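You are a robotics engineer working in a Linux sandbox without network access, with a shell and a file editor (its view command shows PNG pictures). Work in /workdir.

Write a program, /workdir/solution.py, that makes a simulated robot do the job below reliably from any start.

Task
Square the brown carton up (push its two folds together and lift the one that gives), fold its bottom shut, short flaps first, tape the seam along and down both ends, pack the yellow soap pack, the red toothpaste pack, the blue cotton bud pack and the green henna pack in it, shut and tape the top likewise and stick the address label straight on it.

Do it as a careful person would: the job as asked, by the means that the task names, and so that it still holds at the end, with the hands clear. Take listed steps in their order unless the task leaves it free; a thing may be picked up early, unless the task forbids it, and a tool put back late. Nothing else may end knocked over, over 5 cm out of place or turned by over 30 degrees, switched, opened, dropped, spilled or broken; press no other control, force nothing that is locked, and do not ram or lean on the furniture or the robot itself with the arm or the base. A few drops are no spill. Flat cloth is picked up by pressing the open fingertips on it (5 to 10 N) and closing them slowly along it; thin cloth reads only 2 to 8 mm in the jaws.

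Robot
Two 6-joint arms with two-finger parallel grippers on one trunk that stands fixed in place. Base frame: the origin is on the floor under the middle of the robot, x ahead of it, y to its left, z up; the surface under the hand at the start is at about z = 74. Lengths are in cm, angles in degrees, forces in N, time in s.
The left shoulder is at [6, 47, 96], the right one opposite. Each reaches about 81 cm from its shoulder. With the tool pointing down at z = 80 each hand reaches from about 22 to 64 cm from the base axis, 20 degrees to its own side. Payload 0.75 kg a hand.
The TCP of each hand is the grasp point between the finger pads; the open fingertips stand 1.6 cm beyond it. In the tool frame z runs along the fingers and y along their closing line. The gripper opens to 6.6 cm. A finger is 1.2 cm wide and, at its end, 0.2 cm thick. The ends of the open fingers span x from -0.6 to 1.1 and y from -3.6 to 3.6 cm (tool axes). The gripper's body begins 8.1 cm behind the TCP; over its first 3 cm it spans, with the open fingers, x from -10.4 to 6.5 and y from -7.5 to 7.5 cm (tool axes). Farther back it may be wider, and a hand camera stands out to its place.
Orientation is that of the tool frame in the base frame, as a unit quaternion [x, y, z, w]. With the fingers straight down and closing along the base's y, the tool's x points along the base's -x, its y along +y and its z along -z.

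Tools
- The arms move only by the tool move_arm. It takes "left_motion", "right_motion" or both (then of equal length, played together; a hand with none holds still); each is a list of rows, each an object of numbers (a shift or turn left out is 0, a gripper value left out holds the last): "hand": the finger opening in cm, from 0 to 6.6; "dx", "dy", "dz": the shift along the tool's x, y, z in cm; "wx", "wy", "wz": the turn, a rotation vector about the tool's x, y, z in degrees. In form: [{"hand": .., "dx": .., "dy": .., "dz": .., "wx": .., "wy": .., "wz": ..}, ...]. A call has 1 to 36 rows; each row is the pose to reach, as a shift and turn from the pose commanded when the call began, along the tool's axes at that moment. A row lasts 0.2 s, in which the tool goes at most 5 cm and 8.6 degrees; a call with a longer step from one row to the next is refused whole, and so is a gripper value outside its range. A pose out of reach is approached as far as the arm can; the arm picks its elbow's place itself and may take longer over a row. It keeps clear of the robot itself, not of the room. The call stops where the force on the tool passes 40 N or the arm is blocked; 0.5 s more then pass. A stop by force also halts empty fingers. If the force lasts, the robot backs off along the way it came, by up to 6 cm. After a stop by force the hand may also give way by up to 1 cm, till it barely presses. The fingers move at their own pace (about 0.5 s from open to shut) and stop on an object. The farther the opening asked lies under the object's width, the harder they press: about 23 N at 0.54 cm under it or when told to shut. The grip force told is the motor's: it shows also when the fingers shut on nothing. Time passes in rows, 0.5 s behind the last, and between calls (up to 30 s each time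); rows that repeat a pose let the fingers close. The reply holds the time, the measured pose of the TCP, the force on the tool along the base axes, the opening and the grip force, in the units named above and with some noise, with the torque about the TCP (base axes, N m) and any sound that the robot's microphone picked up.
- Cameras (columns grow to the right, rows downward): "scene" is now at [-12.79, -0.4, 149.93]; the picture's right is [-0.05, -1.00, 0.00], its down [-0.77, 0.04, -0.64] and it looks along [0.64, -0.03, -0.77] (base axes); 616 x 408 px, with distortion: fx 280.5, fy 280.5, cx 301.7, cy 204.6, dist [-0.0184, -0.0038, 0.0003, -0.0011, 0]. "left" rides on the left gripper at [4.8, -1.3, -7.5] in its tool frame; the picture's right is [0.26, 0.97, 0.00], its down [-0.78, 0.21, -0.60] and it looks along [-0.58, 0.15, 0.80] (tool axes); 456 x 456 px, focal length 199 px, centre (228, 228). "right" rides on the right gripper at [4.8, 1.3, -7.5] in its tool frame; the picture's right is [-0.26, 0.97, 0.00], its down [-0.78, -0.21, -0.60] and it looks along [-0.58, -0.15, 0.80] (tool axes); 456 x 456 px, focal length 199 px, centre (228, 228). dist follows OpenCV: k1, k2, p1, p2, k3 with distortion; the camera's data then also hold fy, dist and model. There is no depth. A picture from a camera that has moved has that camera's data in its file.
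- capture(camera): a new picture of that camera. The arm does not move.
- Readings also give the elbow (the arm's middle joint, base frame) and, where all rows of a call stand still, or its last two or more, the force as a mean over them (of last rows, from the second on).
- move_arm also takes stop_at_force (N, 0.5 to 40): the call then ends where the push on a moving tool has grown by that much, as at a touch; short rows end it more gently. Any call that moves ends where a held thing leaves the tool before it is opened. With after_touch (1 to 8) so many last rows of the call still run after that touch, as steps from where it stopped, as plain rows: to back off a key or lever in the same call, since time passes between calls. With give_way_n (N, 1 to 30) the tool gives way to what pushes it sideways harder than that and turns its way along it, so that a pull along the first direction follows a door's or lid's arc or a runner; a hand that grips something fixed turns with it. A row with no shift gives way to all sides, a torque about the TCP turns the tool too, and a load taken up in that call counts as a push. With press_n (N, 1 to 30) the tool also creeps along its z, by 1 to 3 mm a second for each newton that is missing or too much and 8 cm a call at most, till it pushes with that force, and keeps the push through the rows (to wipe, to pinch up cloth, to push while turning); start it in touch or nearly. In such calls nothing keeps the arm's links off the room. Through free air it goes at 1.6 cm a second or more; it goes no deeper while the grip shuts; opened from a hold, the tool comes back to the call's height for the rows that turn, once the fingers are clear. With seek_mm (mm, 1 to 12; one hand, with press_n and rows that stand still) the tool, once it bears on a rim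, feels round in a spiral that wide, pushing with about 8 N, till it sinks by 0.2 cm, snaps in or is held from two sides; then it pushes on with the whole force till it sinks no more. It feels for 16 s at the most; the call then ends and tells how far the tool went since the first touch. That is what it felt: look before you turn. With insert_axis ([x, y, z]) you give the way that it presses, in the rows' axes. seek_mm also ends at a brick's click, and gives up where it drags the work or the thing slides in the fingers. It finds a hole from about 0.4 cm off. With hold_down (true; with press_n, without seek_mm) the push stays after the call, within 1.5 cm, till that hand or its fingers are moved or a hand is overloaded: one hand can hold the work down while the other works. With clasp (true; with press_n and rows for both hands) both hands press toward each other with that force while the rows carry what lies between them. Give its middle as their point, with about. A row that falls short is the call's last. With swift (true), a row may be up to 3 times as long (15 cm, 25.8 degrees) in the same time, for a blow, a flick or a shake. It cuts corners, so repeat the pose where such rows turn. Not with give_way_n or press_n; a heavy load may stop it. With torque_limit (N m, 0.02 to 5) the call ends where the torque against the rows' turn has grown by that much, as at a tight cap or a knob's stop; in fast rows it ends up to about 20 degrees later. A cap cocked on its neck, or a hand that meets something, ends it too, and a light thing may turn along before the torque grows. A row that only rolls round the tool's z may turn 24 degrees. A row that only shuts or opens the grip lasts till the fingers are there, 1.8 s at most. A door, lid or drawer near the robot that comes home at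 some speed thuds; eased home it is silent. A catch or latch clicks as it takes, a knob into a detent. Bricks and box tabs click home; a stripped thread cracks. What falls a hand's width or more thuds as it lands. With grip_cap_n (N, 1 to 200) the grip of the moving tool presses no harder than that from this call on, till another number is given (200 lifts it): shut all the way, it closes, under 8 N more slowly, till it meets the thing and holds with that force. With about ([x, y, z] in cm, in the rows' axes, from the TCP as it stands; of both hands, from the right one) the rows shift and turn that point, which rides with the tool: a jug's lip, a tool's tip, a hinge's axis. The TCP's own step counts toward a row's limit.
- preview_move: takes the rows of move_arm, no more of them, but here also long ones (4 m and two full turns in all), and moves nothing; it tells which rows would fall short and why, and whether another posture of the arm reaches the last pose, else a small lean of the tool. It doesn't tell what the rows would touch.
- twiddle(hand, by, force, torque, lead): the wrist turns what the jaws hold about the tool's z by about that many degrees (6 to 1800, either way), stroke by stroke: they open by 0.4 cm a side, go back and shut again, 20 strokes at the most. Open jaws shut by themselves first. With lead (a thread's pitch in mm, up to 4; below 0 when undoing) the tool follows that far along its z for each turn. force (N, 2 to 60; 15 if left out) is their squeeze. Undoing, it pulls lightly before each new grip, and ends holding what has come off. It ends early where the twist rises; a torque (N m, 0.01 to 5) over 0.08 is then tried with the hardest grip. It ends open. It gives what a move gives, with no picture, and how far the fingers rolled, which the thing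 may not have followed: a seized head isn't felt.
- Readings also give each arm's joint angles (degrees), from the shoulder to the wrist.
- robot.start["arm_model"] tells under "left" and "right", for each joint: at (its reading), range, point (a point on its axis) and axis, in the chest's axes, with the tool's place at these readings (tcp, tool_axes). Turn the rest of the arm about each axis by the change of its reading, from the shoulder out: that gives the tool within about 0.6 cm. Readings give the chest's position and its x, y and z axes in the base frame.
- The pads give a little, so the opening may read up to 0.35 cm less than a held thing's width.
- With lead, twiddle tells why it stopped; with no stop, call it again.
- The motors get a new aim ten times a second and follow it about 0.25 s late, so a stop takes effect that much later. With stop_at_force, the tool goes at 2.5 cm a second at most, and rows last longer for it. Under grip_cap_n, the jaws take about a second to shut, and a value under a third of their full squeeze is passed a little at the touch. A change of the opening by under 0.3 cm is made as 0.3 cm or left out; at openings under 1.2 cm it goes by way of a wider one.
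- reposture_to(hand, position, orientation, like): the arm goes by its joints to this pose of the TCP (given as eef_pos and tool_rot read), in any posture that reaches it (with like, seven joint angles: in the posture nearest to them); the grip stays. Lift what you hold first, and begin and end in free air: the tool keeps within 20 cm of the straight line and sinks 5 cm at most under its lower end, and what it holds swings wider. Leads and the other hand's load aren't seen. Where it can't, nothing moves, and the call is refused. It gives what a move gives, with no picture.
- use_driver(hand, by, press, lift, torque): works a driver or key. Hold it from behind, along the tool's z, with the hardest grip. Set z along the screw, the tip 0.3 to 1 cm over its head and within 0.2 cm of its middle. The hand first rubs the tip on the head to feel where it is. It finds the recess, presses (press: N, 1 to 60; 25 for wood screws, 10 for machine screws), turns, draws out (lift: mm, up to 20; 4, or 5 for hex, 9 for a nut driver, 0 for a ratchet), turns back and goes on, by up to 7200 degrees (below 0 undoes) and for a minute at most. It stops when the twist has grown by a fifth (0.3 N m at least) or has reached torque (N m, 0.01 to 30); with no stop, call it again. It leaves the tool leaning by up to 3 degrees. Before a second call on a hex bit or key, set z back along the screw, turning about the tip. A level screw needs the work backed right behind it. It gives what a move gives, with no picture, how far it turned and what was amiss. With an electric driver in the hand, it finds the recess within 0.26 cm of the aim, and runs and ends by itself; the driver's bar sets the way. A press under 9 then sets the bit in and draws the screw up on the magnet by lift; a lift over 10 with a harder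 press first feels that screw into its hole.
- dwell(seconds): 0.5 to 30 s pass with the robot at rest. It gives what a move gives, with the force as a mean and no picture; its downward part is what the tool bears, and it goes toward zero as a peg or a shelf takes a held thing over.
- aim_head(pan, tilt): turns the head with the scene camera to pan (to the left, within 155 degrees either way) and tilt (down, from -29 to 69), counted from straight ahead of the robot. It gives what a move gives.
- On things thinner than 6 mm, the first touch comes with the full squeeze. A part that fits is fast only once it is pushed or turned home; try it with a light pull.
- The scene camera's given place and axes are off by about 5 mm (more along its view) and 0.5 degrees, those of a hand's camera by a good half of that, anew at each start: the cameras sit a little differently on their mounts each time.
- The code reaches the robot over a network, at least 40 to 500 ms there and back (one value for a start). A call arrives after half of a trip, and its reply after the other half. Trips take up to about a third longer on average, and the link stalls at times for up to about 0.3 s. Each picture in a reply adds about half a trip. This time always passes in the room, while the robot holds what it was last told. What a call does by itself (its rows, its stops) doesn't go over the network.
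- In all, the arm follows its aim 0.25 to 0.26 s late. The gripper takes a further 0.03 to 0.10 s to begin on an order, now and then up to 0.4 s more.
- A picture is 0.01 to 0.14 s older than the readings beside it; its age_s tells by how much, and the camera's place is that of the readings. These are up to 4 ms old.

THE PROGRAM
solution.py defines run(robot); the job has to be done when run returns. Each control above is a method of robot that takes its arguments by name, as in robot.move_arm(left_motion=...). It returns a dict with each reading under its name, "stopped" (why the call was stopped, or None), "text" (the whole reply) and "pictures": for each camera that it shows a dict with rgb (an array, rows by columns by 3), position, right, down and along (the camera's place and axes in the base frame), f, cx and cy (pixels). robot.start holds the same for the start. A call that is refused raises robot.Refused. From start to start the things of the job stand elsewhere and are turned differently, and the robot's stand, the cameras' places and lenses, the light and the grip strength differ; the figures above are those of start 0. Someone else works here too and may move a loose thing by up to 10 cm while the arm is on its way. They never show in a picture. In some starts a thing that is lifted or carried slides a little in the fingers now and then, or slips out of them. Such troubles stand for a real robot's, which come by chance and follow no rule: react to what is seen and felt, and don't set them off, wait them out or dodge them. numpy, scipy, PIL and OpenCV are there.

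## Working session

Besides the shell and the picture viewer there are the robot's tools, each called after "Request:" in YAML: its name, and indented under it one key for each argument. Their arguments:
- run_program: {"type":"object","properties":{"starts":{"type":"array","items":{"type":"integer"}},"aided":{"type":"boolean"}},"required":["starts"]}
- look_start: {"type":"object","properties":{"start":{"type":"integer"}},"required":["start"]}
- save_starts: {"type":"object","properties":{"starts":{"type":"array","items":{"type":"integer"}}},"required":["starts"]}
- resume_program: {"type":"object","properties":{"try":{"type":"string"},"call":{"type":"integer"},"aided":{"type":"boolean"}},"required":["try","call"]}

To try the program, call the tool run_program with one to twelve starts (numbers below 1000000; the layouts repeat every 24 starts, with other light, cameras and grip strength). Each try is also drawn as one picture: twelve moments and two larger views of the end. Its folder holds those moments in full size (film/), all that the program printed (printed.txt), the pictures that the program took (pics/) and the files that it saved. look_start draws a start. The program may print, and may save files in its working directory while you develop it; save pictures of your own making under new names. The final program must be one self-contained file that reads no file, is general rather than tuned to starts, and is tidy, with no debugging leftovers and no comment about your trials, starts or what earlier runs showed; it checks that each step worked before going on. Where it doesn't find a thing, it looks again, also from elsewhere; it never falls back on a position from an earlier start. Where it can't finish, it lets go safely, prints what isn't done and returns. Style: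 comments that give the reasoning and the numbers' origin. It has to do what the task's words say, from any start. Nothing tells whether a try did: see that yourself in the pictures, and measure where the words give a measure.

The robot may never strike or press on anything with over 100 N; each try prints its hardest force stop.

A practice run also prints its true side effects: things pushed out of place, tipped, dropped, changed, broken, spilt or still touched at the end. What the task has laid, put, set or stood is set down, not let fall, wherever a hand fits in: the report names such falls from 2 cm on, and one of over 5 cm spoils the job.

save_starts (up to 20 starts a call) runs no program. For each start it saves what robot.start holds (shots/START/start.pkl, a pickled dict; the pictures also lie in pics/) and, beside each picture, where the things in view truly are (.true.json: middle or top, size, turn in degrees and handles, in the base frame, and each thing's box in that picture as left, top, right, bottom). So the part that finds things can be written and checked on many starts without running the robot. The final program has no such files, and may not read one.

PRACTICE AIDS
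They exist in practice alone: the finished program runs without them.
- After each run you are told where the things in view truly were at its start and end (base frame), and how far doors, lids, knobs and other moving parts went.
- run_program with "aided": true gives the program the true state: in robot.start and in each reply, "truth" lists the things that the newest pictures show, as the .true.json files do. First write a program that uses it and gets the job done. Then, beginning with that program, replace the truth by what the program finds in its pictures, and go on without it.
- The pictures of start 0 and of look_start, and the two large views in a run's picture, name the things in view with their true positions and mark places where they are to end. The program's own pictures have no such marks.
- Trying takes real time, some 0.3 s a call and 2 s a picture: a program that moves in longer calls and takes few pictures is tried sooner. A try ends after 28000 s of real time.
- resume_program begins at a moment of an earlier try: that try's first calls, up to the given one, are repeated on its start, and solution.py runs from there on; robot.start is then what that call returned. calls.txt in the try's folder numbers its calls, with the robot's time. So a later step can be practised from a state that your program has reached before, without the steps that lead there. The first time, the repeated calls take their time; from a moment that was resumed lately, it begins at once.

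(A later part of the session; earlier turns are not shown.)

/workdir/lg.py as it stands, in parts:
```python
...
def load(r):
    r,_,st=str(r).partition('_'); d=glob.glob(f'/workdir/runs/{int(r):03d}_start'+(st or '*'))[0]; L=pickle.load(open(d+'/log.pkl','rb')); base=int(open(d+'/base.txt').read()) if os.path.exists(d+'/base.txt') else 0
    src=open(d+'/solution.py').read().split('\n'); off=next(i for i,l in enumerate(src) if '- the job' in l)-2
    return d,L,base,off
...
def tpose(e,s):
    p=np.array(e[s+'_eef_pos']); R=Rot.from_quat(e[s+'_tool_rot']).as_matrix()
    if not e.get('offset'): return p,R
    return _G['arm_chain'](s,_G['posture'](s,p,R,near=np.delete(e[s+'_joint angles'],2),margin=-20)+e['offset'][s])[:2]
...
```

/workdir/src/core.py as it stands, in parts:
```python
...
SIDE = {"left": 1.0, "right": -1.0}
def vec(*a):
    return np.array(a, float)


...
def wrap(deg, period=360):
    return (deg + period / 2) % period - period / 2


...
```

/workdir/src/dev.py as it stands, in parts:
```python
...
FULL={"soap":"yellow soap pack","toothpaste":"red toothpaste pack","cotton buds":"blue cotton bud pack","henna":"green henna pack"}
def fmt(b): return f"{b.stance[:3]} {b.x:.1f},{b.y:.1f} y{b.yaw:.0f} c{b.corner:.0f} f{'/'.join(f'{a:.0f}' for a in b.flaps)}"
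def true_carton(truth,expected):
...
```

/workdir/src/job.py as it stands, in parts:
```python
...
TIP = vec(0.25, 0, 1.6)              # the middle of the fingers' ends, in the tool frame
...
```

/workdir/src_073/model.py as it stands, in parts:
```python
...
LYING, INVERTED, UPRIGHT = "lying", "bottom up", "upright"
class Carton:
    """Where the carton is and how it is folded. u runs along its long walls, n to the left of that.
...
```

```bash
cd /workdir && cat src/eyes.py
```

```text
# ---------------------------------------------------------------- seeing

# Colours against the table's white, as measured in the pictures: log red/green, log green/blue, their
# spread, and the least and greatest brightness.
PALETTE = {"white": (0, 0, 0.05, 0.36, 9), "dark": (-0.03, -0.04, 0.08, 0, 0.33),
           "card": (0.2, 0.29, 0.045, 0.12, 0.7), "board": (0.09, 0.23, 0.035, 0.4, 9),
           "tape": (0.4, 0.72, 0.1, 0.12, 9), "red": (0.95, 0.08, 0.22, 0.08, 9),
           "yellow": (0.15, 0.88, 0.12, 0.25, 9), "cream": (0.1, 0.52, 0.07, 0.3, 9),
           "green": (-0.5, 0.5, 0.2, 0.1, 9), "blue": (-0.45, -0.3, 0.16, 0.36, 9), "navy": (-0.35, -0.55, 0.14, 0, 0.38)}


class View:
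    """A picture and its camera. white: the table's colour in that camera; found here if not given."""

    def __init__(self, picture, white=None):
        self.origin = vec(*picture["position"])
        self.axes = np.array([picture[k] for k in ("right", "down", "along")], float).T
        self.focal = vec(picture["f"], picture.get("fy", picture["f"]))
        self.middle = vec(picture["cx"], picture["cy"])
        self.dist = vec(*picture.get("dist", (0,) * 5))
        rgb = cv2.GaussianBlur(np.asarray(picture["rgb"], np.float32), (0, 0), 0.7)
        if white is None:
            table = sample(rgb, self.pixels(np.mgrid[36:66, -28:22, TABLE:TABLE + 1].reshape(3, -1).T))
            least = table.min(1)
            white = np.median(table[least >= np.percentile(least[least > 0], 88)], axis=0)
        self.white = white
        self.rgb = rgb / np.float32(white)
        self.bright = self.rgb.mean(2)
        r, g, b = np.log(self.rgb + 0.02).transpose(2, 0, 1)
        grain = (0.012 / (self.rgb[..., 1] + 0.02)) ** 2
        odds = {}
        for name, (rg, gb, spread, least, most) in PALETTE.items():
            outside = np.maximum(0, np.maximum(least - self.bright, self.bright - most))
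            variance = spread ** 2 + grain
            odds[name] = np.exp(-((r - g - rg) ** 2 + (g - b - gb) ** 2) / (2 * variance) - (outside / 0.05) ** 2) / variance
        total = sum(odds.values()) + 0.01
        self.share = {name: (odd / total).astype(np.float32) for name, odd in odds.items()}

    def pixels(self, points):
        local = (points - self.origin) @ self.axes
        flat = local[..., :2] / np.maximum(local[..., 2:], 0.5)
        k1, k2, p1, p2, _ = self.dist
        r2 = np.minimum((flat ** 2).sum(-1, keepdims=True), 3)
        slant = p1 * flat[..., 1:] + p2 * flat[..., :1]
        return (flat * (1 + k1 * r2 + k2 * r2 ** 2 + 2 * slant) + r2 * vec(p2, p1)) * self.focal + self.middle

    def on_level(self, pixel, z):
        """Roughly the point at the height z that a pixel shows."""
        ray = self.axes @ np.r_[(pixel - self.middle) / self.focal, 1]
        return self.origin + ray * (z - self.origin[2]) / ray[2]

    def moved(self, origin, axes):
        other = copy.copy(self)
        other.origin, other.axes = origin, axes
        return other

    def evidence(self, **weights):
        return sum(np.float32(weight) * self.share[name] for name, weight in weights.items())


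def sample(image, pixels):
    at = np.float32(pixels).reshape(len(pixels), -1, 2)
    return cv2.remap(image, at, None, cv2.INTER_LINEAR).reshape(pixels.shape[:-1] + image.shape[2:])


def climb(score, start, steps, rounds=2):
    """The values near start with the highest score. steps: how far off each may well be."""
    best, steps = vec(*start), vec(*steps)
    for k in range(rounds):
        corners = np.vstack([np.zeros(len(best)), np.eye(len(best)) * (-0.5) ** k])
        found = minimize(lambda z: -score(best + z * steps), corners[0], method="Nelder-Mead",
                         options=dict(initial_simplex=corners, xatol=0.02, fatol=1e9, maxfev=70 * len(best)))
        best = best + found.x * steps
    return best


class Window:
    """The part of a view round some points, enlarged so that a fraction of a pixel counts."""

    def __init__(self, view, points, margin, zoom, *maps):
        self.view, self.zoom = view, zoom
        at, size = view.pixels(points.reshape(-1, 3)), view.bright.shape[::-1]
        self.low = np.clip(at.min(0) - margin, 0, np.subtract(size, 4)).astype(int)
        (x0, y0), (x1, y1) = self.low, np.clip(at.max(0) + margin, self.low + 4, size).astype(int)
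        self.maps = [cv2.resize(image[y0:y1, x0:x1], None, fx=zoom, fy=zoom) for image in maps]

    def paint(self, parts, numbers=None):
        """Which of the convex parts, each given by its corners, covers each pixel; later ones lie on top."""
        canvas = np.zeros(self.maps[0].shape, np.uint8)
        for corners, number in zip(parts, numbers or [1] * len(parts)):
            at = (self.view.pixels(corners) - self.low + 0.5) * self.zoom - 0.5
            cv2.fillConvexPoly(canvas, cv2.convexHull(np.int32(at * 16)), number, shift=4)
        return canvas

    def score(self, parts, numbers=None):
        """The evidence under the parts, in pixels of the picture. A part's number tells its map, from 1 on."""
        canvas = self.paint(parts, numbers)
        return sum(cv2.mean(image, mask)[0] * cv2.countNonZero(mask) for image, mask in
                   ((image, np.uint8(canvas == k + 1)) for k, image in enumerate(self.maps))) / self.zoom ** 2


def outline(view, parts, inside, reach, spacing=6):
    """Looks for the true outline of convex parts within reach pixels of where they are thought to be. Gives
    points on the parts' outline, where each is seen, and the outline's normal there. inside: a map that
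    is 1 on the thing, -1 on what may lie round it and 0 on what may hide it."""
    points, normals = [], []
    for corners in parts:
        at = view.pixels(corners)
        ring = cv2.convexHull(np.float32(at), returnPoints=False)[:, 0]
        for a, b in zip(ring, np.roll(ring, -1)):
            n = min(round(np.linalg.norm(at[b] - at[a]) / spacing), 100)
            points += [corners[a] + (corners[b] - corners[a]) * (k + 0.5) / n for k in range(n)]
            normals += [unit((at[b] - at[a])[::-1] * (1, -1)) for _ in range(n)]
    points, normals = np.reshape(points, (-1, 3)), np.reshape(normals, (-1, 2))
    at = view.pixels(points)
    window = Window(view, points, 9999, 2, inside)
    beyond = sample(window.paint(parts), 2 * (at + 1.2 * normals) + 0.5) == 0
    steps = np.arange(-reach - 3, reach + 3.1, 0.5)
    lines = at[:, None] + steps[:, None] * normals[:, None]
    colour, belongs = sample(view.rgb, lines), sample(inside, lines)
    # Each place on a line is judged by the colours 2 px to either side, and then set on the steepest change.
    clear = np.minimum(belongs[:, :-8], -belongs[:, 8:])
    slope = np.linalg.norm(colour[:, 5:-3] - colour[:, 3:-5], axis=2)
    merit = (clear > 0.4) * slope * np.exp(-0.5 * (steps[4:-4] / reach) ** 2)
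    best = merit[:, 2:-2].argmax(1)[:, None] + np.arange(5)
    weights = np.take_along_axis(slope, best, 1) ** 3 + 1e-12
    shift = (steps[4:-4][best] * weights).sum(1) / weights.sum(1)
    found = beyond & (merit[:, 2:-2].max(1) > 0)
    return points[found], (at + shift[:, None] * normals)[found], normals[found]


class CartonFinder:
    """Fits the carton's panels to a scene picture: they must cover what has the card's colour, and their
    visible edges must lie on steps in brightness."""

    # Of each wall and its two flaps; an edge that two panels share counts half for each.
    SHARES = np.tile([0.5, 0.5, 0.5, 0.5] + 2 * [0.5, 1, 1, 1], 4)[:, None]

    def __init__(self, view, clutter=None, dark=-0.3):
        self.view = view
        # The card's inner face has the colour of the packs' board, so it counts once the board is known as clutter.
        self.card = view.evidence(card=1, white=-1, board=-0.3 if clutter is None else 1, dark=dark)
        if clutter is not None:
            self.card[clutter] = np.minimum(self.card[clutter], 0)
        shade = np.log(view.bright + 0.03)
        self.slope = np.dstack([cv2.Sobel(shade, -1, *way) / 8 for way in ((1, 0), (0, 1))])

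    def edges(self, panels):
        corner, a, b = panels.transpose(1, 0, 2)
        starts, runs = np.stack([corner, corner + b, corner, corner + a], 1), np.stack([a, a, b, b], 1)
        points = (starts[:, :, None] + runs[:, :, None] * np.linspace(0.05, 0.95, 12)[:, None]).reshape(-1, 3)
        # A point is hidden where the ray to it passes through a panel well in front of it.
        normal = np.cross(a, b)
        inverse = np.linalg.inv(np.stack([a, b, normal / np.linalg.norm(normal, axis=1, keepdims=True)], 1))
        eye, rays = (self.view.origin - corner)[:, None] @ inverse, (points - self.view.origin) @ inverse
        way = -eye[..., 2] / rays[..., 2]
        hit = np.abs(eye[..., :2] + way[..., None] * rays[..., :2] - 0.5).max(-1) < 0.5
        seen = ~(hit & (way < 0.992)).any(0).reshape(-1, 12)
        at = self.view.pixels(points).reshape(-1, 12, 2)
        run = (at[:, -1] - at[:, 0]) / 11
        length = np.linalg.norm(run, axis=1, keepdims=True) + 1e-6
        step = np.abs(sample(self.slope, at) @ (run[:, ::-1] * (1, -1) / length)[..., None])[..., 0]
        # The edges of a panel that is seen edge-on fall together, and must not claim the same step again.
        facing = np.repeat(np.clip(np.abs(eye[..., 2]) / 14, 0.2, 1), 4)[:, None]
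        return (self.SHARES * facing * seen * length * (step / (step + 0.04) - 0.3)).sum()

    def fit(self, expected, loose=(), rough=False):
        """The carton that fits best near the expected one, and its score. loose: the flaps that may have moved."""
        window = Window(self.view, expected.corners(), 60, 1 if rough else 2, self.card)
        lying = expected.stance == LYING

        def build(values):
            x, y, yaw, corner, *flaps = values
            return expected.but(x=x, y=y, yaw=yaw, corner=np.clip(corner, 2, 135), flaps=flaps)

        def score(values, edges=4):
            box = build(values)
            # What can't be seen stays as expected.
            doubt = np.abs(np.subtract(box.flaps, expected.flaps)).sum() + (0 if lying else 4 * abs(box.corner - expected.corner))
            return window.score(box.corners()) + (edges and edges * self.edges(box.panels())) - 0.8 * doubt

        def adjust(values, which, steps, **how):
            def changed(part):
                result = values.copy()
                result[which] = part
                return result
            return changed(climb(lambda part: score(changed(part), **how), values[which], steps, 1))

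        values = vec(expected.x, expected.y, expected.yaw, expected.corner, *expected.flaps)
        values = adjust(values, [0, 1, 2], (3, 3, 10), edges=0)
        for reach in () if rough else (3, 1, 0.5):
            for k in loose:
                values = max((np.r_[values[:4 + k], angle, values[5 + k:]] for angle in (values[4 + k], *range(-75, 120, 6))), key=score)
                values = adjust(values, [4 + k], [3])
            values = adjust(values, [0, 1, 2, 3], reach * vec(0.5, 0.5, 2, 6 if lying else 1.5))
        return build(values), score(values)

    def search(self, *kinds):
        """The best fit to any of these kinds of carton, wherever it is."""
        count, _, stats, middles = cv2.connectedComponentsWithStats(np.uint8(cv2.blur(self.card, (9, 9)) > 0.3))
        # Of the card-coloured patches, the carton is the largest over the table in front of the robot.
        places = [self.view.on_level(middle, TABLE + 3) for middle in middles]
        patches = [k for k in range(1, count) if 15 < places[k][0] < 70 and abs(places[k][1]) < 32]
        if not patches:
            raise Trouble("the carton is not to be seen")
        middle = middles[max(patches, key=lambda k: stats[k, cv2.CC_STAT_AREA])]
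        guesses = []
        for kind in kinds:
            if kind.stance == LYING:
                shapes = [kind.but(corner=corner) for corner in (2, 28, 60, 90)]
            else:
                shapes = [kind] + [kind.but(flaps=(*kind.flaps[:2], angle, angle)) for angle in (-48, -8, 54)]
            for shape in shapes:
                for by in (0, -30, 30, -65, 65):
                    guess = shape.but(yaw=shape.yaw + by)
                    shift = self.view.on_level(middle, guess.centre[2]) - guess.centre
                    guesses.append(self.fit(guess.but(x=guess.x + shift[0], y=guess.y + shift[1]), rough=True))
        fits = []
        for stance in {kind.stance for kind in kinds}:
            best = sorted((fit for fit in guesses if fit[0].stance == stance), key=lambda fit: -fit[1])[:4]
            fits += [self.fit(guess, () if stance == LYING else (LEFT, RIGHT, NEAR, FAR)) for guess, _ in best]
        return max(fits, key=lambda fit: fit[1])

    def misfit(self, box):
        """The share of the carton's outline that is not card, plus the card round it that it leaves out."""
        corners = box.corners()
        window = Window(self.view, corners, 15, 1, self.card)
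        covered, card = window.paint(corners) > 0, window.maps[0]
        return (np.maximum(card, 0)[~covered].sum() + np.maximum(-card - 0.3, 0)[covered].sum()) / max(covered.sum(), 1)


def plan(edge, z):
    """A grid over the table at the height z, 0.3 cm fine."""
    return np.mgrid[edge - 2:edge + 48:0.3, -75:75:0.3, z:z + 1][..., 0].transpose(1, 2, 0)


def patches(view, image, z, edge, least, most):
    """The middles of a map's patches over the table, if they lie at the height z, and have an area within these limits."""
    cells = plan(edge, z)
    outlines = cv2.findContours(np.uint8(sample(image, view.pixels(cells)) > 0.5), cv2.RETR_LIST, cv2.CHAIN_APPROX_NONE)[0]
    return [cells[points[:, 0, 1], points[:, 0, 0]].mean(0) for points in outlines if least < 0.09 * cv2.contourArea(points) < most]


def lay(view, parts, maps, centre, yaw, numbers=None, leeway=1.5):
    """Shifts and turns a thing on its level until its parts lie on their colours. Gives its middle, its
    direction, and the mean evidence under it."""
    def placed(values):
        return [part @ turn(UP, values[2]).T + vec(*values[:2], centre[2]) for part in parts]
    start = vec(*centre[:2], yaw)
    scale = view.focal[0] / np.linalg.norm(centre - view.origin)
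    window = Window(view, np.concatenate(placed(start)), 4 * leeway * scale, 3 if scale < 6 else 1, *maps)
    best = climb(lambda values: window.score(placed(values), numbers), start, leeway * vec(1, 1, 7))
    area = cv2.countNonZero(window.paint(placed(best))) / window.zoom ** 2
    return vec(*best[:2], centre[2]), best[2], window.score(placed(best), numbers) / max(area, 1)


def snap(view, parts, maps, origin, axes, spread, reaches):
    """Shifts and turns a thing until its parts' outlines fit the picture. spread: how far it may well be
    off, in cm and degrees along its own axes. Gives its origin and axes, and how many outline points fit."""
    def pose(x):
        return origin + axes @ x[:3], axes @ rotation(x[3:])

    def seen_from(x):
        p, R = pose(x)
        return view.moved((view.origin - p) @ R, R.T @ view.axes)

    def misses(x):
        return ((seen_from(x).pixels(points) - seen) * normals).sum(1)

    x = np.zeros(6)
    for reach in reaches:
        points, seen, normals = map(np.concatenate, zip(*(outline(seen_from(x), [part], image, reach) for part, image in zip(parts, maps))))
        noise = max(1, reach / 4)
        x = least_squares(lambda x: np.r_[np.arcsinh(2 * misses(x) / noise) / 2, x / spread], x, x_scale=spread, max_nfev=8).x
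    return *pose(x), np.sum(np.abs(misses(x)) < 1)


class Eyes:
    def __init__(self, arms):
        self.arms = arms
        self.white = {}
        self.clutter = self.edge = None
        # How each camera truly sits against what is told of it: shift and turn, a hand's in its tool frame.
        self.error = {camera: np.zeros(6) for camera in ("scene", *SIDE)}
        self.mount = {}
        for side in SIDE:
            (p, R), picture = arms.reading(side), arms.last["pictures"][side]
            self.mount[side] = R.T @ (picture["position"] - p), R.T @ np.transpose([picture[k] for k in ("right", "down", "along")])

    def shot(self, camera):
        """A picture with the camera's place as told, and for a hand the joint readings that go with it."""
        view = View(self.arms.picture(camera), self.white.get(camera))
        self.white[camera] = view.white
        if camera == "scene":
            return camera, view, None
        origin, axes = self.mount[camera]
        R = view.axes @ axes.T
        return camera, view, self.arms.angles(camera, (view.origin - R @ origin, R))

    def placed(self, shot, error, offset):
        camera, view, angles = shot
        shift, swing = error[camera][:3], rotation(error[camera][3:])
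        if camera == "scene":
            return view.moved(view.origin + shift, swing @ view.axes)
        (p, R, _), (origin, axes) = arm_chain(camera, angles + offset[camera]), self.mount[camera]
        return view.moved(p + R @ (origin + shift), R @ swing @ axes)

    def view(self, camera="scene"):
        return self.placed(self.shot(camera), self.error, self.arms.offset)

    def calibrate(self, shots, box):
        """Finds the joints' offsets and the cameras' errors with which the flat carton's outline fits all
        the pictures at once. Returns the share of the outline that then fits to a pixel."""
        # What each unknown may well be: the carton's place, three cameras' errors, two arms' offsets.
        spread = np.r_[2, 2, 2, [0.35] * 3, [0.35] * 3, 2 * [0.3, 0.3, 0.6, 0.3, 0.3, 0.3], 2 * [1, 0.5, 0.5, 3, 3, 3]]
        middle = box.corners().mean((0, 1))

        def unpack(x):
            return dict(zip(self.error, x[3:21].reshape(3, 6))), dict(zip(SIDE, x[21:].reshape(2, 6)))

        def views(x):
            # Moving the cameras against the carton comes to the same as moving the carton.
            back = turn(UP, -x[2])
            placed = [self.placed(shot, *unpack(x)) for shot in shots]
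            return [view.moved(middle + back @ (view.origin - middle - vec(*x[:2], 0)), back @ view.axes) for view in placed]

        def misses(x):
            return np.concatenate([((view.pixels(points) - seen) * normals).sum(1) for view, (points, seen, normals) in zip(views(x), found)])

        x = np.zeros(len(spread))
        for reach in (25, 12, 5, 3):
            found = [outline(view, box.corners(), view.evidence(card=1, board=1, white=-1), reach) for view in views(x)]
            noise = max(1.5, reach / 3)
            x = least_squares(lambda x: np.r_[np.arcsinh(3 * misses(x) / noise) / 3, x / spread], x, x_scale=spread, max_nfev=6).x
        self.error, offset = unpack(x)
        for side in SIDE:
            self.arms.correct(side, offset[side])
        return np.mean(np.abs(misses(x)) < 1)

    # ------------------------------------------------------------ the carton

    def flat_carton(self):
        """Finds the carton as it lies at first, and notes all else that has a colour as clutter."""
        view = self.view()
        finder = CartonFinder(view)
        box, _ = finder.search(Carton(LYING, 40, 0, -90, corner=2))
        own = Window(view, box.centre, 9999, 1, view.bright).paint(box.corners())
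        coloured = np.uint8(view.evidence(white=1, dark=1) < 0.5)
        self.clutter = cv2.dilate(coloured, np.ones((5, 5))) > cv2.dilate(own, np.ones((7, 7)))
        return box

    def carton(self, expected, loose=(), *others):
        """The carton, as expected or, if that fits badly, anywhere and perhaps like one of the others."""
        self.latest = self.view()
        finder = CartonFinder(self.latest, self.clutter)
        # Upright and open, or bottom up and shut, it has nearly the same outline, so both are always tried.
        fit = finder.fit(expected, loose)
        fit = max([fit] + [finder.fit(other.but(x=at.x, y=at.y, yaw=at.yaw), loose) for other in others for at in (other, fit[0])],
                  key=lambda fit: fit[1])
        if finder.misfit(fit[0]) > 0.045:
            wider = finder.search(expected, *others)
            if wider[1] > fit[1] + 100:
                fit = wider
        return fit[0]

    def still_there(self, box):
        """The hands are in the picture, so only a clearly better fit elsewhere counts as a move."""
        self.latest = self.view()
        finder = CartonFinder(self.latest, self.clutter, dark=0)
        found, _ = finder.fit(box, rough=True)
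        window = Window(self.latest, box.corners(), 60, 1, finder.card)
        return found.near(box, 0.8, 3) or window.score(found.corners()) < window.score(box.corners()) + 200

    def taped(self, box):
        """Whether the last look at the carton showed tape all along its seam and down its near wall. Tape
        raises log red/blue over the card's beside it by 0.7, but by only 0.3 where it mirrors the table."""
        def redness(middle, way, *across):
            points = middle + np.multiply.outer((-1, 0, 1), way)[:, None] + np.multiply.outer(across, box.n)
            red, _, blue = sample(self.latest.rgb, self.latest.pixels(points)).mean((0, 1)) + 0.02
            return math.log(red / blue)

        places = [(box.top + along * box.u, box.u, 0.35) for along in range(-9, 10, 3)]
        places.append((box.top - (LENGTH / 2 + CARD) * box.u - 2 * UP, UP / 2, 0.15))
        return all(redness(middle, way, -1, -0.5, 0, 0.5, 1) > redness(middle, way, -6, -5, 5, 6) + least for middle, way, least in places)

    def table_edge(self):
        """Where the bright table top begins, ahead of the robot."""
        view = self.view()
        xs, ys = np.arange(18, 50, 0.25), np.arange(-30, 25)
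        at = view.pixels(np.stack(np.broadcast_arrays(xs, ys[:, None], TABLE), 2))
        bright = sample(view.bright * view.share["white"], at)
        # Its front face shows about half as bright.
        top = cv2.erode(np.uint8(bright > 0.7), np.ones((1, 5)), anchor=(0, 0))
        first = xs[top.argmax(1)][top.any(1)]
        self.edge = np.percentile(first, 30) if len(first) else xs[0]
        return self.edge

    # ------------------------------------------------------------ the other things

    def pack(self, name, near=None):
        """A pack's middle, direction and size as it lies. near: where the left hand's camera is to look for it."""
        *size, colour = PACKS[name]
        view = self.view("left" if near else "scene")
        own = view.evidence(yellow=1, cream=1, tape=0.6 if near else 0) if colour == "yellow" else view.share[colour]
        # Its white band and the glare on its gloss tell nothing, as the table is white too.
        others = {other[3]: 0.5 for other in PACKS.values() if other[3] != colour}
        image = own - view.evidence(board=1, card=0.7, white=0.05, **others) * (view.bright < 0.85)
        if near:
            guesses = [near]
        else:
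            top = size[0] * size[1]
            whole = cv2.morphologyEx(own, cv2.MORPH_CLOSE, np.ones((4, 4)))
            guesses = [(middle - 0.8 * UP, yaw, size) for middle in patches(view, whole, BOARD + size[2] / 2 + 0.8, self.edge, 0.6 * top, 2.8 * top)
                       for yaw in (0, 60, 120) if middle[1] > -25]
        fits = [(*lay(view, [block(0, *size)], [image], centre, yaw), size) for centre, yaw, size in guesses]
        centre, yaw, fit, size = max(fits, key=lambda fit: fit[2], default=(0, 0, 0, 0))
        return (centre, yaw if near else wrap(yaw + 30, 180) - 30, size) if fit > 0.2 else None

    def packed(self, name, box, z):
        """Whether the left hand's camera sees the pack's colour inside the carton, at about the height z."""
        view = self.view("left")
        inside = np.mgrid[-LENGTH / 2:LENGTH / 2:0.25, -WIDTH / 2:WIDTH / 2:0.25].transpose(1, 2, 0) @ (box.u, box.n)
        return sample(view.share[PACKS[name][3]], view.pixels(vec(box.x, box.y, z) + inside)).sum() * 0.25 ** 2 > 3

    def gun(self, near=None):
        """The lying tape gun's middle and direction. near: where the right hand's camera is to look for it."""
        view = self.view("right" if near else "scene")
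        plain = view.evidence(white=1, dark=0.5, card=0.5, board=0.5)
        maps = view.evidence(tape=1, yellow=1) - plain - view.share["red"], view.share["red"] - plain - view.share["tape"]
        guesses = [near] if near else [(hub - 2.4 * UP - turn(UP, yaw) @ ROLL.mean(0), yaw) for yaw in range(-90, 91, 45)
                                       for hub in patches(view, view.share["red"], BOARD + GUN_HALF + 2.4, self.edge, 15, 60) if hub[1] < 5]
        centre, yaw, fit = max((lay(view, [ROLL, HUB, HANDLE], maps, *guess, [1, 2, 2]) for guess in guesses),
                               key=lambda fit: fit[2], default=(0, 0, 0))
        return (centre, yaw) if fit > 0.5 else None

    def held_gun(self, roller, axes):
        """The roller's place and the gun's axes in the right hand's frame, from about these; None if it is gone."""
        camera, view, _ = self.shot("right")
        origin, mount = self.mount[camera]
        view = view.moved(origin + self.error[camera][:3], rotation(self.error[camera][3:]) @ mount)
        red, roll = view.share["red"], view.evidence(tape=1, yellow=1, card=1)
        maps = view.evidence(tape=1, yellow=1, red=1, card=0.5, white=-1), red - roll, red - roll - view.evidence(white=1, dark=1)
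        origin, axes, count = snap(view, (ROLL, HUB, HANDLE), maps, roller - axes @ ROLLER, axes,
                                   vec(1, 1, 1, 8, 5, 5), (45, 30, 20, 10, 5, 3))
        return (origin + axes @ ROLLER, axes) if count > 70 else None

    def label(self, near=None):
        """The label's middle and direction on its feeder. near: where the right hand's camera is to look for it."""
        view = self.view("right" if near else "scene")
        paper = np.clip((view.bright - 0.35) / 0.25, 0, 1) * view.share["white"]
        # Unlike the white table, the label has its feeder's dark rim all round it.
        sizes, maps = (np.add(LABEL, 1.4), LABEL), [2 - 4 * paper, 2 * paper - 1]
        if not near:
            cells = plan(self.edge, FEEDER)[:, :200]
            around = np.mgrid[-9:9.1:0.3, -9:9.1:0.3].transpose(1, 2, 0)
            found = []
            for yaw in range(-35, 36, 7):
                outer, inner = ((np.abs(around @ turn(UP, yaw)[:2, :2]) < np.divide(size, 2)).all(2) for size in sizes)
                match = sum(cv2.filter2D(sample(image, view.pixels(cells)), -1, np.float32(part))
                            for image, part in zip(maps, (outer & ~inner, inner)))
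                found.append((match.max(), cells.reshape(-1, 3)[match.argmax()], yaw))
            near = max(found, key=lambda place: place[0])[1:]
        centre, yaw, fit = lay(view, [block(0, *size, 0) for size in sizes], maps, *near, [1, 2], leeway=0.7)
        return (centre, yaw) if fit > 0.7 else None

    def paper_over(self, box):
        """Where the last picture of the carton shows paper before its top; past its edge the table would pass for that."""
        view = self.latest
        paper = view.evidence(white=1, card=-1, tape=-1, board=-1) * (view.bright > 0.3)
        return paper * Window(view, box.top, 9999, 1, paper).paint([box.top + block(0, LENGTH, WIDTH, 0) @ turn(UP, box.yaw).T])

    def held_label(self, tip, box):
        """Whether the label hangs from that fingertip over the carton."""
        hanging = block(0, *LABEL, 0) @ turn([0, 1, 0], 30).T
        return lay(self.latest, [hanging], [self.paper_over(box)], tip + 3.8 * box.u - 2.2 * UP, box.yaw, leeway=0.7)[2] > 0.3

    def label_on(self, box):
        """The label's middle and direction on the carton."""
        centre, yaw, fit = lay(self.latest, [block(0, *LABEL, 0)], [self.paper_over(box)], box.top - 3 * box.n, box.yaw)
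        return (centre, yaw) if fit > 0.4 else None
```

```bash
cd /workdir && cat ev.py | head -60; cat lg.py; cat mv.py; ls exp | tr '\n' ' '
```

```text
import sys,pickle,json,glob,time
exec(open('/workdir/src/core.py').read()+open('/workdir/src/model.py').read()+open('/workdir/src/eyes.py').read())
from ds import captures,sheet
np.set_printoptions(precision=1,suppress=True,linewidth=200)
def shot(s): return pickle.load(open(f'/workdir/shots/{s}/start.pkl','rb'))
COL=dict(white=(255,255,255),dark=(0,0,0),card=(150,90,40),board=(255,150,255),tape=(255,140,0),red=(255,0,0),yellow=(255,255,0),green=(0,200,0),blue=(0,80,255),navy=(0,0,120),cream=(255,255,150))
def classes(v):
    im=sum(v.share[k][...,None]*np.array(c) for k,c in COL.items())+(1-sum(v.share.values()))[...,None]*np.array((0,255,255))
    return im.astype(np.uint8)
def shown(v): return np.clip(v.rgb*235,0,255).astype(np.uint8)
_d=open('/workdir/src/dev.py').read(); exec(_d[:_d.index('class Spy')].replace('precision=1','precision=1'))
exec(open('/workdir/src/job.py').read().split('def crease_torque')[0])
def draw(v,box,z=3,pad=25,col=(0,255,255)):
    P=box.panels(); at=v.pixels(box.corners().reshape(-1,3)); c=(at.min(0)+at.max(0))/2; lo=np.maximum(c-(85,80),0).astype(int)
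    im=cv2.resize(shown(v)[lo[1]:lo[1]+160,lo[0]:lo[0]+170],None,fx=z,fy=z,interpolation=cv2.INTER_CUBIC)
    for p in P:
        c0=p[0]; q=(v.pixels(np.array([c0,c0+p[1],c0+p[1]+p[2],c0+p[2]]))-lo+.5)*z-.5
        cv2.polylines(im,[np.int32(q*16)],True,col,1,cv2.LINE_AA,4)
    return im
class Replay:
    """stands in for Arms: hands out given pictures"""
    def __init__(s,start): s.last=start; s.offset={k:np.zeros(6) for k in SIDE}; s.pics=dict(start['pictures'])
    reading=Arms.reading; joints=Arms.joints; angles=Arms.angles; pose=Arms.pose
    def correct(s,side,o): s.offset[side]=o
    def picture(s,cam): return s.pics[cam]
    def show(s,c):
        s.pics[c['cam']]=c['pic']
        if c['last']: s.last=c['last']
def shot_truth(s):
    T={}
    for f in glob.glob(f'/workdir/shots/{s}/pics/*.true.json'):
        d=json.load(open(f))
        for t in next(x for x in d.values() if isinstance(x,list) and x and isinstance(x[0],dict)): T[t['name']]=t
    return T

def eyes_at(c,S,edge=None):
    A=Replay(shot(S)); E=Eyes(A); A.offset=dict(c['offset']); E.error=c['error']; E.white=dict(c['white']); A.show(c); E.edge=edge; return E
def chroma(v,pt,r=1):
    x,y=np.round(v.pixels(pt) if len(pt)==3 else pt).astype(int); c=v.rgb[y-r:y+r+1,x-r:x+r+1].mean((0,1))+.02; return [round(float(k),2) for k in (np.log(c[0]/c[1]),np.log(c[1]/c[2]),c.mean())]
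#!/usr/bin/env python3
"""lg.py RUN from to : list calls"""
import sys,pickle,glob,os,numpy as np
from scipy.spatial.transform import Rotation as Rot
np.set_printoptions(precision=1,suppress=True,linewidth=220)
def load(r):
    r,_,st=str(r).partition('_'); d=glob.glob(f'/workdir/runs/{int(r):03d}_start'+(st or '*'))[0]; L=pickle.load(open(d+'/log.pkl','rb')); base=int(open(d+'/base.txt').read()) if os.path.exists(d+'/base.txt') else 0
    src=open(d+'/solution.py').read().split('\n'); off=next(i for i,l in enumerate(src) if '- the job' in l)-2
    return d,L,base,off
_G={}; exec(open('/workdir/src/core.py').read(),_G)
def tpose(e,s):
    p=np.array(e[s+'_eef_pos']); R=Rot.from_quat(e[s+'_tool_rot']).as_matrix()
    if not e.get('offset'): return p,R
    return _G['arm_chain'](s,_G['posture'](s,p,R,near=np.delete(e[s+'_joint angles'],2),margin=-20)+e['offset'][s])[:2]
def ang(r): return ' '.join(f"{''.join(w[0] for w in t['name'].split()[2:])}{t['now']:.0f}" for t in sorted(r.get('truth',[]),key=lambda t:t['name']) if 'now' in t and (abs(t['now'])>3) and t['name'].split()[2:] not in (['back','wall'],['right','wall']))
if __name__=='__main__':
    d,L,base,off=load(sys.argv[1]); a,b=int(sys.argv[2]),int(sys.argv[3]); sides=sys.argv[4] if len(sys.argv)>4 else ''
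    for k,e in enumerate(L):
        n=base+k+1
        if not a<=n<=b: continue
        nm,l=next(((n_,l) for n_,l in e['stack'] if n_ not in('g','play','go','travel','repost','park','settle','T','picture','shot','call','wait','jaws','view')),('?',0))
        o=f"{n} {nm[:8]}:{l-off} "+(e['args']['camera'] if e['call']=='capture' else '' if e['call']=='move_arm' else e['call'][:6])
        if e.get('stopped'): o+=' STOP '+e['stopped'][15:60]
        if e.get('heard'): o+=' '+str(e['heard'])[:12]
        nxt=L[k+1]['cmd0'] if k+1<len(L) else None
        for s in('left','right'):
            if s+'_eef_pos' in e and (s+'_motion' in e['args'] or s[0] in sides):
                p,R=tpose(e,s); o+=f" {s[0]}{p+R@[.25,0,1.6]}"+(f"e{p-nxt[s][0]}" if nxt else '')+f"o{e[s+'_opening']:.1f}"
        T={t['name']:t for t in e.get('truth',[])}; c=T.get('brown carton')
        if c: o+=f" C{c['centre']}y{c['yaw']:.0f}t{c.get('tilt')}"
        if 'a' in sides: o+=' '+ang(e)
        for key in sys.argv[5:]:
            for nme,t in T.items():
                if key in nme: o+=f" {key}{t['centre']}y{t.get('yaw')}t{t.get('tilt')}"
        print(o)
#!/usr/bin/env python3
"""mv.py RUN : things that moved with no hand near"""
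from lg import *
import re
for d in sorted(glob.glob(f'/workdir/runs/{int(sys.argv[1]):03d}_start*')):
    r=sys.argv[1]+'_'+d.split('start')[-1]; d,L,base,off=load(r); last={}; tips=[]
    for k,e in enumerate(L):
        tips.append([np.array(e[s+'_eef_pos']) for s in('left','right') if s+'_eef_pos' in e])
        for t in e.get('truth',[]):
            n=t['name']
            if 'centre' not in t or n.startswith('brown carton '): continue
            c=np.array(t['centre'])
            if n in last and np.linalg.norm(c-last[n][0])>1:
                k0=last[n][1]; near=min((np.linalg.norm(p-q) for T in tips[max(k0-1,0):k+1] for p in T for q in (c,last[n][0])),default=99)
                if near>(22 if 'carton' in n or 'gun' in n else 12) and not('pack' in n and abs(c[1])<20): print(r,n,k0+1,k+1,last[n][0],c,round(near))
            last[n]=(c,k)
_cfg.py _rs.py a1.py a2.py a3.py a4.py a5.py a6.py cal.pkl e1.py e10.py e11.py e12.py e12b.py e13.py e14.py e15.py e16.py e17.py e18.py e19.py e2.py e20.py e21.py e22.py e23.py e24.py e25.py e26.py e27.py e28.py e29.py e3.py e4.py e5.py e6.py e7.py e8.py e9.py gunlib.py j1.py lib.py tp.py v1.py v2.py v3.py v4.py v5.py v6.py v7.py v8.py v9.py verb.py wp.py x1.py x2.py x3.py 
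```

```bash
cd /workdir && python3 -W ignore mv.py 74 2>&1 | tail -30
```

```text
(no output)
```

```bash
cd /workdir && cat > pk.py <<'E'
#!/usr/bin/env python3
"""pk.py RUN : where the packs lie in the carton when each was let go"""
from ev import *
from lg import load,tpose
for d in sorted(glob.glob(f'/workdir/runs/{int(sys.argv[1]):03d}_start*')):
    r=sys.argv[1]+'_'+d.split('start')[-1]; d,L,base,off=load(r); o=r; box=None; last={}
    for k,e in enumerate(L):
        names=[n for n,_ in e['stack']]
        if e.get('truth'):
            t=true_carton(e['truth'],Carton(UPRIGHT,39,0,-20))
            if t and t.stance==UPRIGHT: box=t
            for t in e['truth']:
                if t['name'] in FULL.values(): last[t['name']]=t
        if e.get('memo') and e['memo'][0]==7: break
        if 'packed' in names and box:
            snap_=(box,dict(last))
    try: box,last=snap_
    except NameError: continue
    for n in FULL.values():
        t=last[n]; dd=vec(*t['centre'])-box.centre
        o+=f" | {n[0]} {dd@box.u:5.1f} {dd@box.n:4.1f} {t['centre'][2]-74:3.1f} y{wrap(t['yaw']-box.yaw,180):3.0f} t{t.get('tilt') or 0:2.0f}"
    print(o); del snap_
E
python3 -W ignore pk.py 74; python3 -W ignore pk.py 73
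```

```text
74_13 | y  -1.4  3.0 2.2 y -2 t 3 | r  -1.8 -3.8 2.3 y  1 t 0 | b  -2.3  3.4 5.7 y  1 t 3 | g  -2.0 -3.7 5.6 y  1 t 0
74_18 | y  -2.4  2.6 2.2 y -2 t 4 | r  -2.6 -3.6 2.3 y -1 t 0 | b  -2.4  3.8 5.7 y -1 t 4 | g  -2.1 -3.4 5.6 y -1 t 0
74_25 | y  -2.5  2.9 2.3 y -4 t 4 | r  -3.2 -3.6 2.3 y -3 t 3 | b  -2.2  3.8 5.6 y -2 t 4 | g  -2.8 -3.5 5.6 y -2 t 3
74_26 | y  -1.3  3.2 2.2 y -5 t 3 | r  -2.3 -3.5 2.4 y -2 t 0 | b  -1.4  4.2 5.6 y-10 t 3 | g  -2.2 -3.2 5.7 y -1 t 0
74_27 | y  -2.5  2.8 2.3 y -6 t 4 | r  -2.2 -3.6 2.3 y -0 t 0 | b  -2.6  3.8 5.7 y -0 t 4 | g  -3.1 -3.5 5.6 y -1 t 0
74_28 | y  -1.0  3.1 2.2 y -5 t 3 | r  -2.2 -3.5 2.3 y -2 t 0 | b  -2.1  3.6 5.7 y -5 t 3 | g  -2.2 -3.5 5.6 y -1 t 0
74_30 | y  -0.9  3.5 2.2 y -7 t 3 | r  -2.5 -3.3 2.3 y -2 t 0 | b  -2.4  3.8 5.7 y -7 t 3 | g  -2.9 -3.4 5.6 y -2 t 0
74_31 | y  -1.4  3.6 2.2 y -4 t 3 | r  -1.8 -3.3 2.3 y -1 t 0 | b  -1.5  3.8 5.6 y -4 t 3 | g  -1.6 -3.4 5.6 y -2 t 0
74_32 | y  -1.6  2.7 2.2 y -3 t 3 | r  -2.5 -4.0 2.3 y  0 t 0 | b  -2.2  3.6 5.7 y -4 t 3 | g  -2.4 -3.4 5.6 y -3 t 0
74_35 | y  -1.2  4.4 2.2 y -3 t 3 | r  -2.3 -3.2 2.3 y -3 t 0 | b  -1.7  3.3 5.6 y-11 t 3 | g  -2.0 -3.9 5.6 y -2 t 0
74_39 | y  -1.3  2.8 2.2 y -5 t 3 | r  -2.7 -3.7 2.3 y -2 t 0 | b  -2.0  3.7 5.7 y -2 t 3 | g  -2.5 -3.4 5.6 y -1 t 0
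74_40 | y  -2.2  2.9 2.2 y -3 t 4 | r  -2.7 -3.8 2.3 y  0 t 0 | b  -2.0  3.6 5.6 y -2 t 4 | g  -2.4 -3.6 5.6 y -2 t 0
73_0 | y  -1.2  3.1 2.2 y -6 t 3 | r  -2.6 -3.4 2.3 y -0 t 0 | b  -2.6  3.4 5.7 y -1 t 3 | g  -2.5 -3.7 5.6 y -0 t 0
73_10 | y  -2.3  2.9 2.3 y -4 t 4 | r  -2.0 -3.7 2.3 y  0 t 0 | b  -2.1  3.9 5.6 y -6 t 4 | g  -2.4 -3.3 5.6 y -1 t 0
73_11 | y  -1.5  3.7 2.2 y -1 t 3 | r  -2.4 -3.8 2.3 y -0 t 0 | b  -2.2  3.6 5.7 y -6 t 3 | g  -2.5 -3.5 5.6 y -1 t 0
73_12 | y  -2.1  2.7 2.2 y -2 t 4 | r  -2.2 -3.7 2.3 y  0 t 0 | b  -2.1  3.7 5.7 y -2 t 4 | g  -2.3 -3.4 5.6 y -1 t 0
73_14 | y  -1.8  3.1 2.2 y -3 t 3 | r  -1.5 -3.4 2.3 y  1 t 0 | b  -2.2  3.9 5.7 y -1 t 3 | g  -2.0 -3.3 5.6 y -0 t 0
73_17 | y  -1.6  2.9 2.3 y -1 t 4 | r  -2.2 -3.7 2.4 y -0 t 1 | b  -2.4  3.7 5.7 y -3 t 4 | g  -2.1 -3.5 5.7 y  1 t 1
73_18 | y  -1.7  2.9 2.2 y -4 t 3 | r  -1.8 -3.5 2.3 y -2 t 0 | b  -1.8  3.9 5.6 y -4 t 3 | g  -2.5 -3.3 5.6 y -0 t 0
73_19 | y  -1.6  3.6 2.2 y -1 t 3 | r  -1.9 -3.6 2.4 y -1 t 0 | b  -1.8  4.2 5.6 y -7 t 3 | g  -2.3 -3.2 5.7 y -2 t 0
```

```bash
cd /workdir && cat > pk2.py <<'E'
#!/usr/bin/env python3
"""pk2.py RUN_START from to : packs in carton frame per call"""
from ev import *
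from lg import load,tpose
d,L,base,off=load(sys.argv[1]); a,b=int(sys.argv[2]),int(sys.argv[3])
for k,e in enumerate(L):
    n=base+k+1
    if not a<=n<=b or not e.get('truth'): continue
    box=true_carton(e['truth'],Carton(UPRIGHT,39,0,-20))
    if not box: continue
    nm,l=next(((n_,l) for n_,l in e['stack'] if n_ not in('g','play','go','travel','repost','park','settle','T','picture','shot','call','wait','jaws','view')),('?',0))
    o=f"{n} {nm[:10]}:{l-off} {fmt(box)}"
    for t in e['truth']:
        if t['name'] in list(FULL.values())[2:]:
            dd=vec(*t['centre'])-box.centre
            o+=f" | {t['name'][0]} {dd@box.u:.1f} {dd@box.n:.1f} {t['centre'][2]-74:.1f} y{wrap(t['yaw']-box.yaw,180):.0f} t{t.get('tilt') or 0:.0f}"
    for s in SIDE:
        if s+'_eef_pos' in e and s+'_motion' in e['args']:
            p,R=tpose(e,s); dd=p+R@TIP-box.centre; o+=f" {s[0]}{vec(dd@box.u,dd@box.n,dd[2]-4.8)}o{e[s+'_opening']:.1f}"
    print(o)
E
python3 -W ignore pk2.py 74_27 296 330
```

```text
296 step:787 upr 37.6,-3.1 y-18 c89 f-0/0/-50/-49 | b -2.6 3.7 5.7 y1 t4 | g -3.1 -3.7 5.6 y-0 t0 l[-2.6 -3.2 -4.2]o5.8
297 step:788 upr 37.6,-3.1 y-18 c89 f-0/0/-50/-49 | b -2.6 3.8 5.7 y-0 t4 | g -3.1 -3.5 5.6 y-1 t0 l[-3.  -2.3  8.9]o5.9
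298 packed:-59 upr 37.6,-3.1 y-18 c89 f-0/0/-50/-49 | b -2.6 3.8 5.7 y-0 t4 | g -3.1 -3.5 5.6 y-1 t0
299 step:791 upr 37.6,-3.1 y-18 c89 f-0/0/-50/0 | b -2.7 3.8 5.7 y-0 t4 | g -3.2 -3.5 5.6 y-1 t0 l[-9.6 18.8 12.6]o5.9
300 step:792 upr 37.6,-3.1 y-18 c90 f0/0/-50/-49 | b -2.7 3.7 5.7 y0 t4 | g -3.1 -3.6 5.6 y-1 t0 l[-12.7  47.3  18.9]o5.9
301 carton:-122 upr 37.6,-3.1 y-18 c90 f0/0/-50/-49 | b -2.7 3.7 5.7 y0 t4 | g -3.1 -3.6 5.6 y-1 t0
302 run:1010 upr 37.6,-3.1 y-18 c90 f0/0/-50/-49 | b -2.7 3.7 5.7 y0 t4 | g -3.1 -3.6 5.6 y-1 t0
303 step:437 upr 37.6,-3.1 y-18 c90 f0/0/-50/-49 | b -2.7 3.7 5.7 y0 t4 | g -3.1 -3.6 5.6 y-1 t0 l[ 1.6 47.5 17.6]o0.0 r[ 22.6 -33.3  15.3]o6.6
304 step:437 upr 37.6,-3.1 y-18 c89 f0/0/-50/-49 | b -2.7 3.8 5.7 y-0 t4 | g -3.2 -3.5 5.6 y-1 t0
305 step:437 upr 37.6,-3.1 y-18 c89 f0/0/-50/-49 | b -2.7 3.8 5.7 y-0 t4 | g -3.2 -3.5 5.6 y-1 t0
306 step:437 upr 37.6,-3.1 y-18 c89 f-0/0/-50/-49 | b -2.7 3.8 5.7 y-0 t4 | g -3.2 -3.5 5.6 y-1 t0 l[-0.2 18.2  7.5]o0.0 r[  0.1 -16.7   7.5]o6.6
307 still_ther:-108 upr 37.6,-3.1 y-18 c89 f-0/0/-50/-49 | b -2.7 3.8 5.7 y-0 t4 | g -3.2 -3.5 5.6 y-1 t0
308 step:439 upr 37.6,-3.1 y-18 c89 f0/0/-50/-49 | b -2.7 3.8 5.7 y-0 t4 | g -3.2 -3.5 5.6 y-1 t0 l[ 0.1 10.8 -3.5]o0.0 r[  0.5 -10.7  -3.4]o6.6
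309 step:440 upr 38.1,-3.6 y-18 c89 f-0/0/-42/-49 | b -2.7 3.8 5.7 y0 t4 | g -3.1 -3.5 5.6 y-1 t0 l[-0.6  8.4 -3.3]o0.0 r[ 0.2 -7.7 -3. ]o6.6
310 step:441 upr 39.3,-11.5 y-33 c89 f-0/0/-42/-49 | b -2.7 3.7 5.7 y-0 t4 | g -3.1 -3.6 5.6 y-1 t0 l[-0.6  8.5 -3.4]o0.0 r[ 0.2 -7.7 -3. ]o6.6
311 step:442 upr 38.3,-11.9 y-32 c89 f0/0/-42/-49 | b -2.7 3.7 5.7 y-0 t4 | g -3.1 -3.6 5.6 y-1 t0 l[-0.1 12.6 -3.9]o0.0 r[  0.4 -10.1  -3.2]o6.6
312 step:443 upr 38.3,-11.9 y-32 c89 f-0/0/-42/-49 | b -2.7 3.7 5.7 y-0 t4 | g -3.1 -3.6 5.6 y-1 t0 l[ 0.  18.6  7.2]o0.0 r[  0.3 -16.4   9. ]o6.6
313 step:444 upr 38.3,-11.9 y-32 c89 f-0/0/0/-49 | b -2.7 3.7 5.7 y-0 t4 | g -3.1 -3.6 5.6 y-1 t0 l[ 3.9 41.9 22. ]o0.0 r[ 12.6 -17.   12. ]o6.6
314 step:444 upr 38.3,-11.9 y-32 c89 f-0/0/0/-49 | b -2.7 3.7 5.7 y-0 t4 | g -3.1 -3.6 5.6 y-1 t0
315 step:444 upr 38.3,-11.9 y-32 c89 f0/0/0/-49 | b -2.7 3.7 5.7 y-0 t4 | g -3.1 -3.5 5.6 y-1 t0
316 step:444 upr 38.3,-11.9 y-32 c89 f0/0/0/-49 | b -2.7 3.7 5.7 y-0 t4 | g -3.1 -3.5 5.6 y-1 t0 l[-28.5  50.5  18.6]o0.0 r[ 19.9 -28.   18.6]o6.6
317 carton:-122 upr 38.3,-11.9 y-32 c89 f0/0/0/-49 | b -2.7 3.7 5.7 y-0 t4 | g -3.1 -3.5 5.6 y-1 t0
318 fold_top_s:488 upr 38.3,-11.9 y-32 c89 f-0/0/-42/-49 | b -2.7 3.7 5.7 y-0 t4 | g -3.1 -3.6 5.6 y-1 t0 l[-16.8   2.6   8.7]o0.0 r[17.2  2.3  8.5]o6.6
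319 still_ther:-108 upr 38.3,-11.9 y-32 c89 f-0/0/-42/-49 | b -2.7 3.7 5.7 y-0 t4 | g -3.1 -3.6 5.6 y-1 t0
320 fold_top_s:490 upr 38.3,-11.9 y-32 c89 f-0/0/-42/0 | b -2.6 3.7 5.7 y-0 t4 | g -3.1 -3.6 5.6 y-1 t0 l[-13.7   3.    5. ]o0.0 r[17.3  2.5  4.7]o6.6
321 fold_top_s:492 upr 38.5,-12.1 y-32 c89 f104/7/-42/0 | b -2.7 3.7 5.6 y0 t3 | g -3.2 -3.6 5.6 y-1 t0 l[-6.4  2.8 -1.1]o0.0 r[15.1  2.5  4.5]o6.5
322 fold_top_s:494 upr 38.5,-12.1 y-32 c89 f104/108/-42/0 | b -0.3 4.0 5.4 y6 t3 | g -3.2 -3.6 5.6 y-1 t0 r[12.5  2.7 -1. ]o6.6
323 fold_top_s:495 upr 39.0,-11.9 y-30 c89 f104/108/-42/0 | b -0.2 3.9 5.4 y5 t4 | g -3.2 -3.6 5.6 y-1 t0 r[10.4  2.7 -1.1]o2.1
324 fold_top_s:496 upr 39.0,-11.9 y-30 c89 f104/108/-42/0 | b -0.2 3.9 5.4 y5 t4 | g -3.1 -3.5 5.6 y-0 t0
325 fold_top_s:497 upr 38.9,-11.9 y-30 c89 f104/64/-42/-49 | b -0.1 3.9 5.5 y4 t3 | g -3.1 -3.5 5.6 y-1 t0 r[11.6  1.7  8.8]o6.0
326 fold_long_:472 upr 38.8,-11.9 y-30 c89 f104/64/-42/-49 | b -0.1 4.3 5.5 y4 t2 | g -3.1 -3.5 5.6 y-1 t0 r[19.3 -6.8 14.9]o0.0
327 fold_long_:472 upr 38.8,-11.9 y-30 c89 f104/64/-42/-49 | b -0.1 4.4 5.5 y3 t2 | g -3.1 -3.5 5.6 y-1 t0
328 fold_long_:472 upr 38.8,-11.9 y-30 c89 f104/64/-42/-49 | b -0.1 4.7 5.5 y3 t1 | g -3.1 -3.5 5.6 y-1 t0 r[ -4.7 -18.1  12.7]o0.0
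329 fold_long_:475 upr 38.8,-11.9 y-30 c89 f104/64/-42/-49 | b -0.1 4.7 5.6 y3 t1 | g -3.1 -3.5 5.6 y-1 t0 r[ -4.3 -13.8   1.7]o0.0
330 fold_long_:476 upr 39.4,-5.5 y-12 c89 f104/64/-42/-10 | b -0.1 4.7 5.6 y2 t0 | g -3.1 -3.5 5.6 y-0 t0 r[-3.7 -7.9 -1. ]o0.0
```

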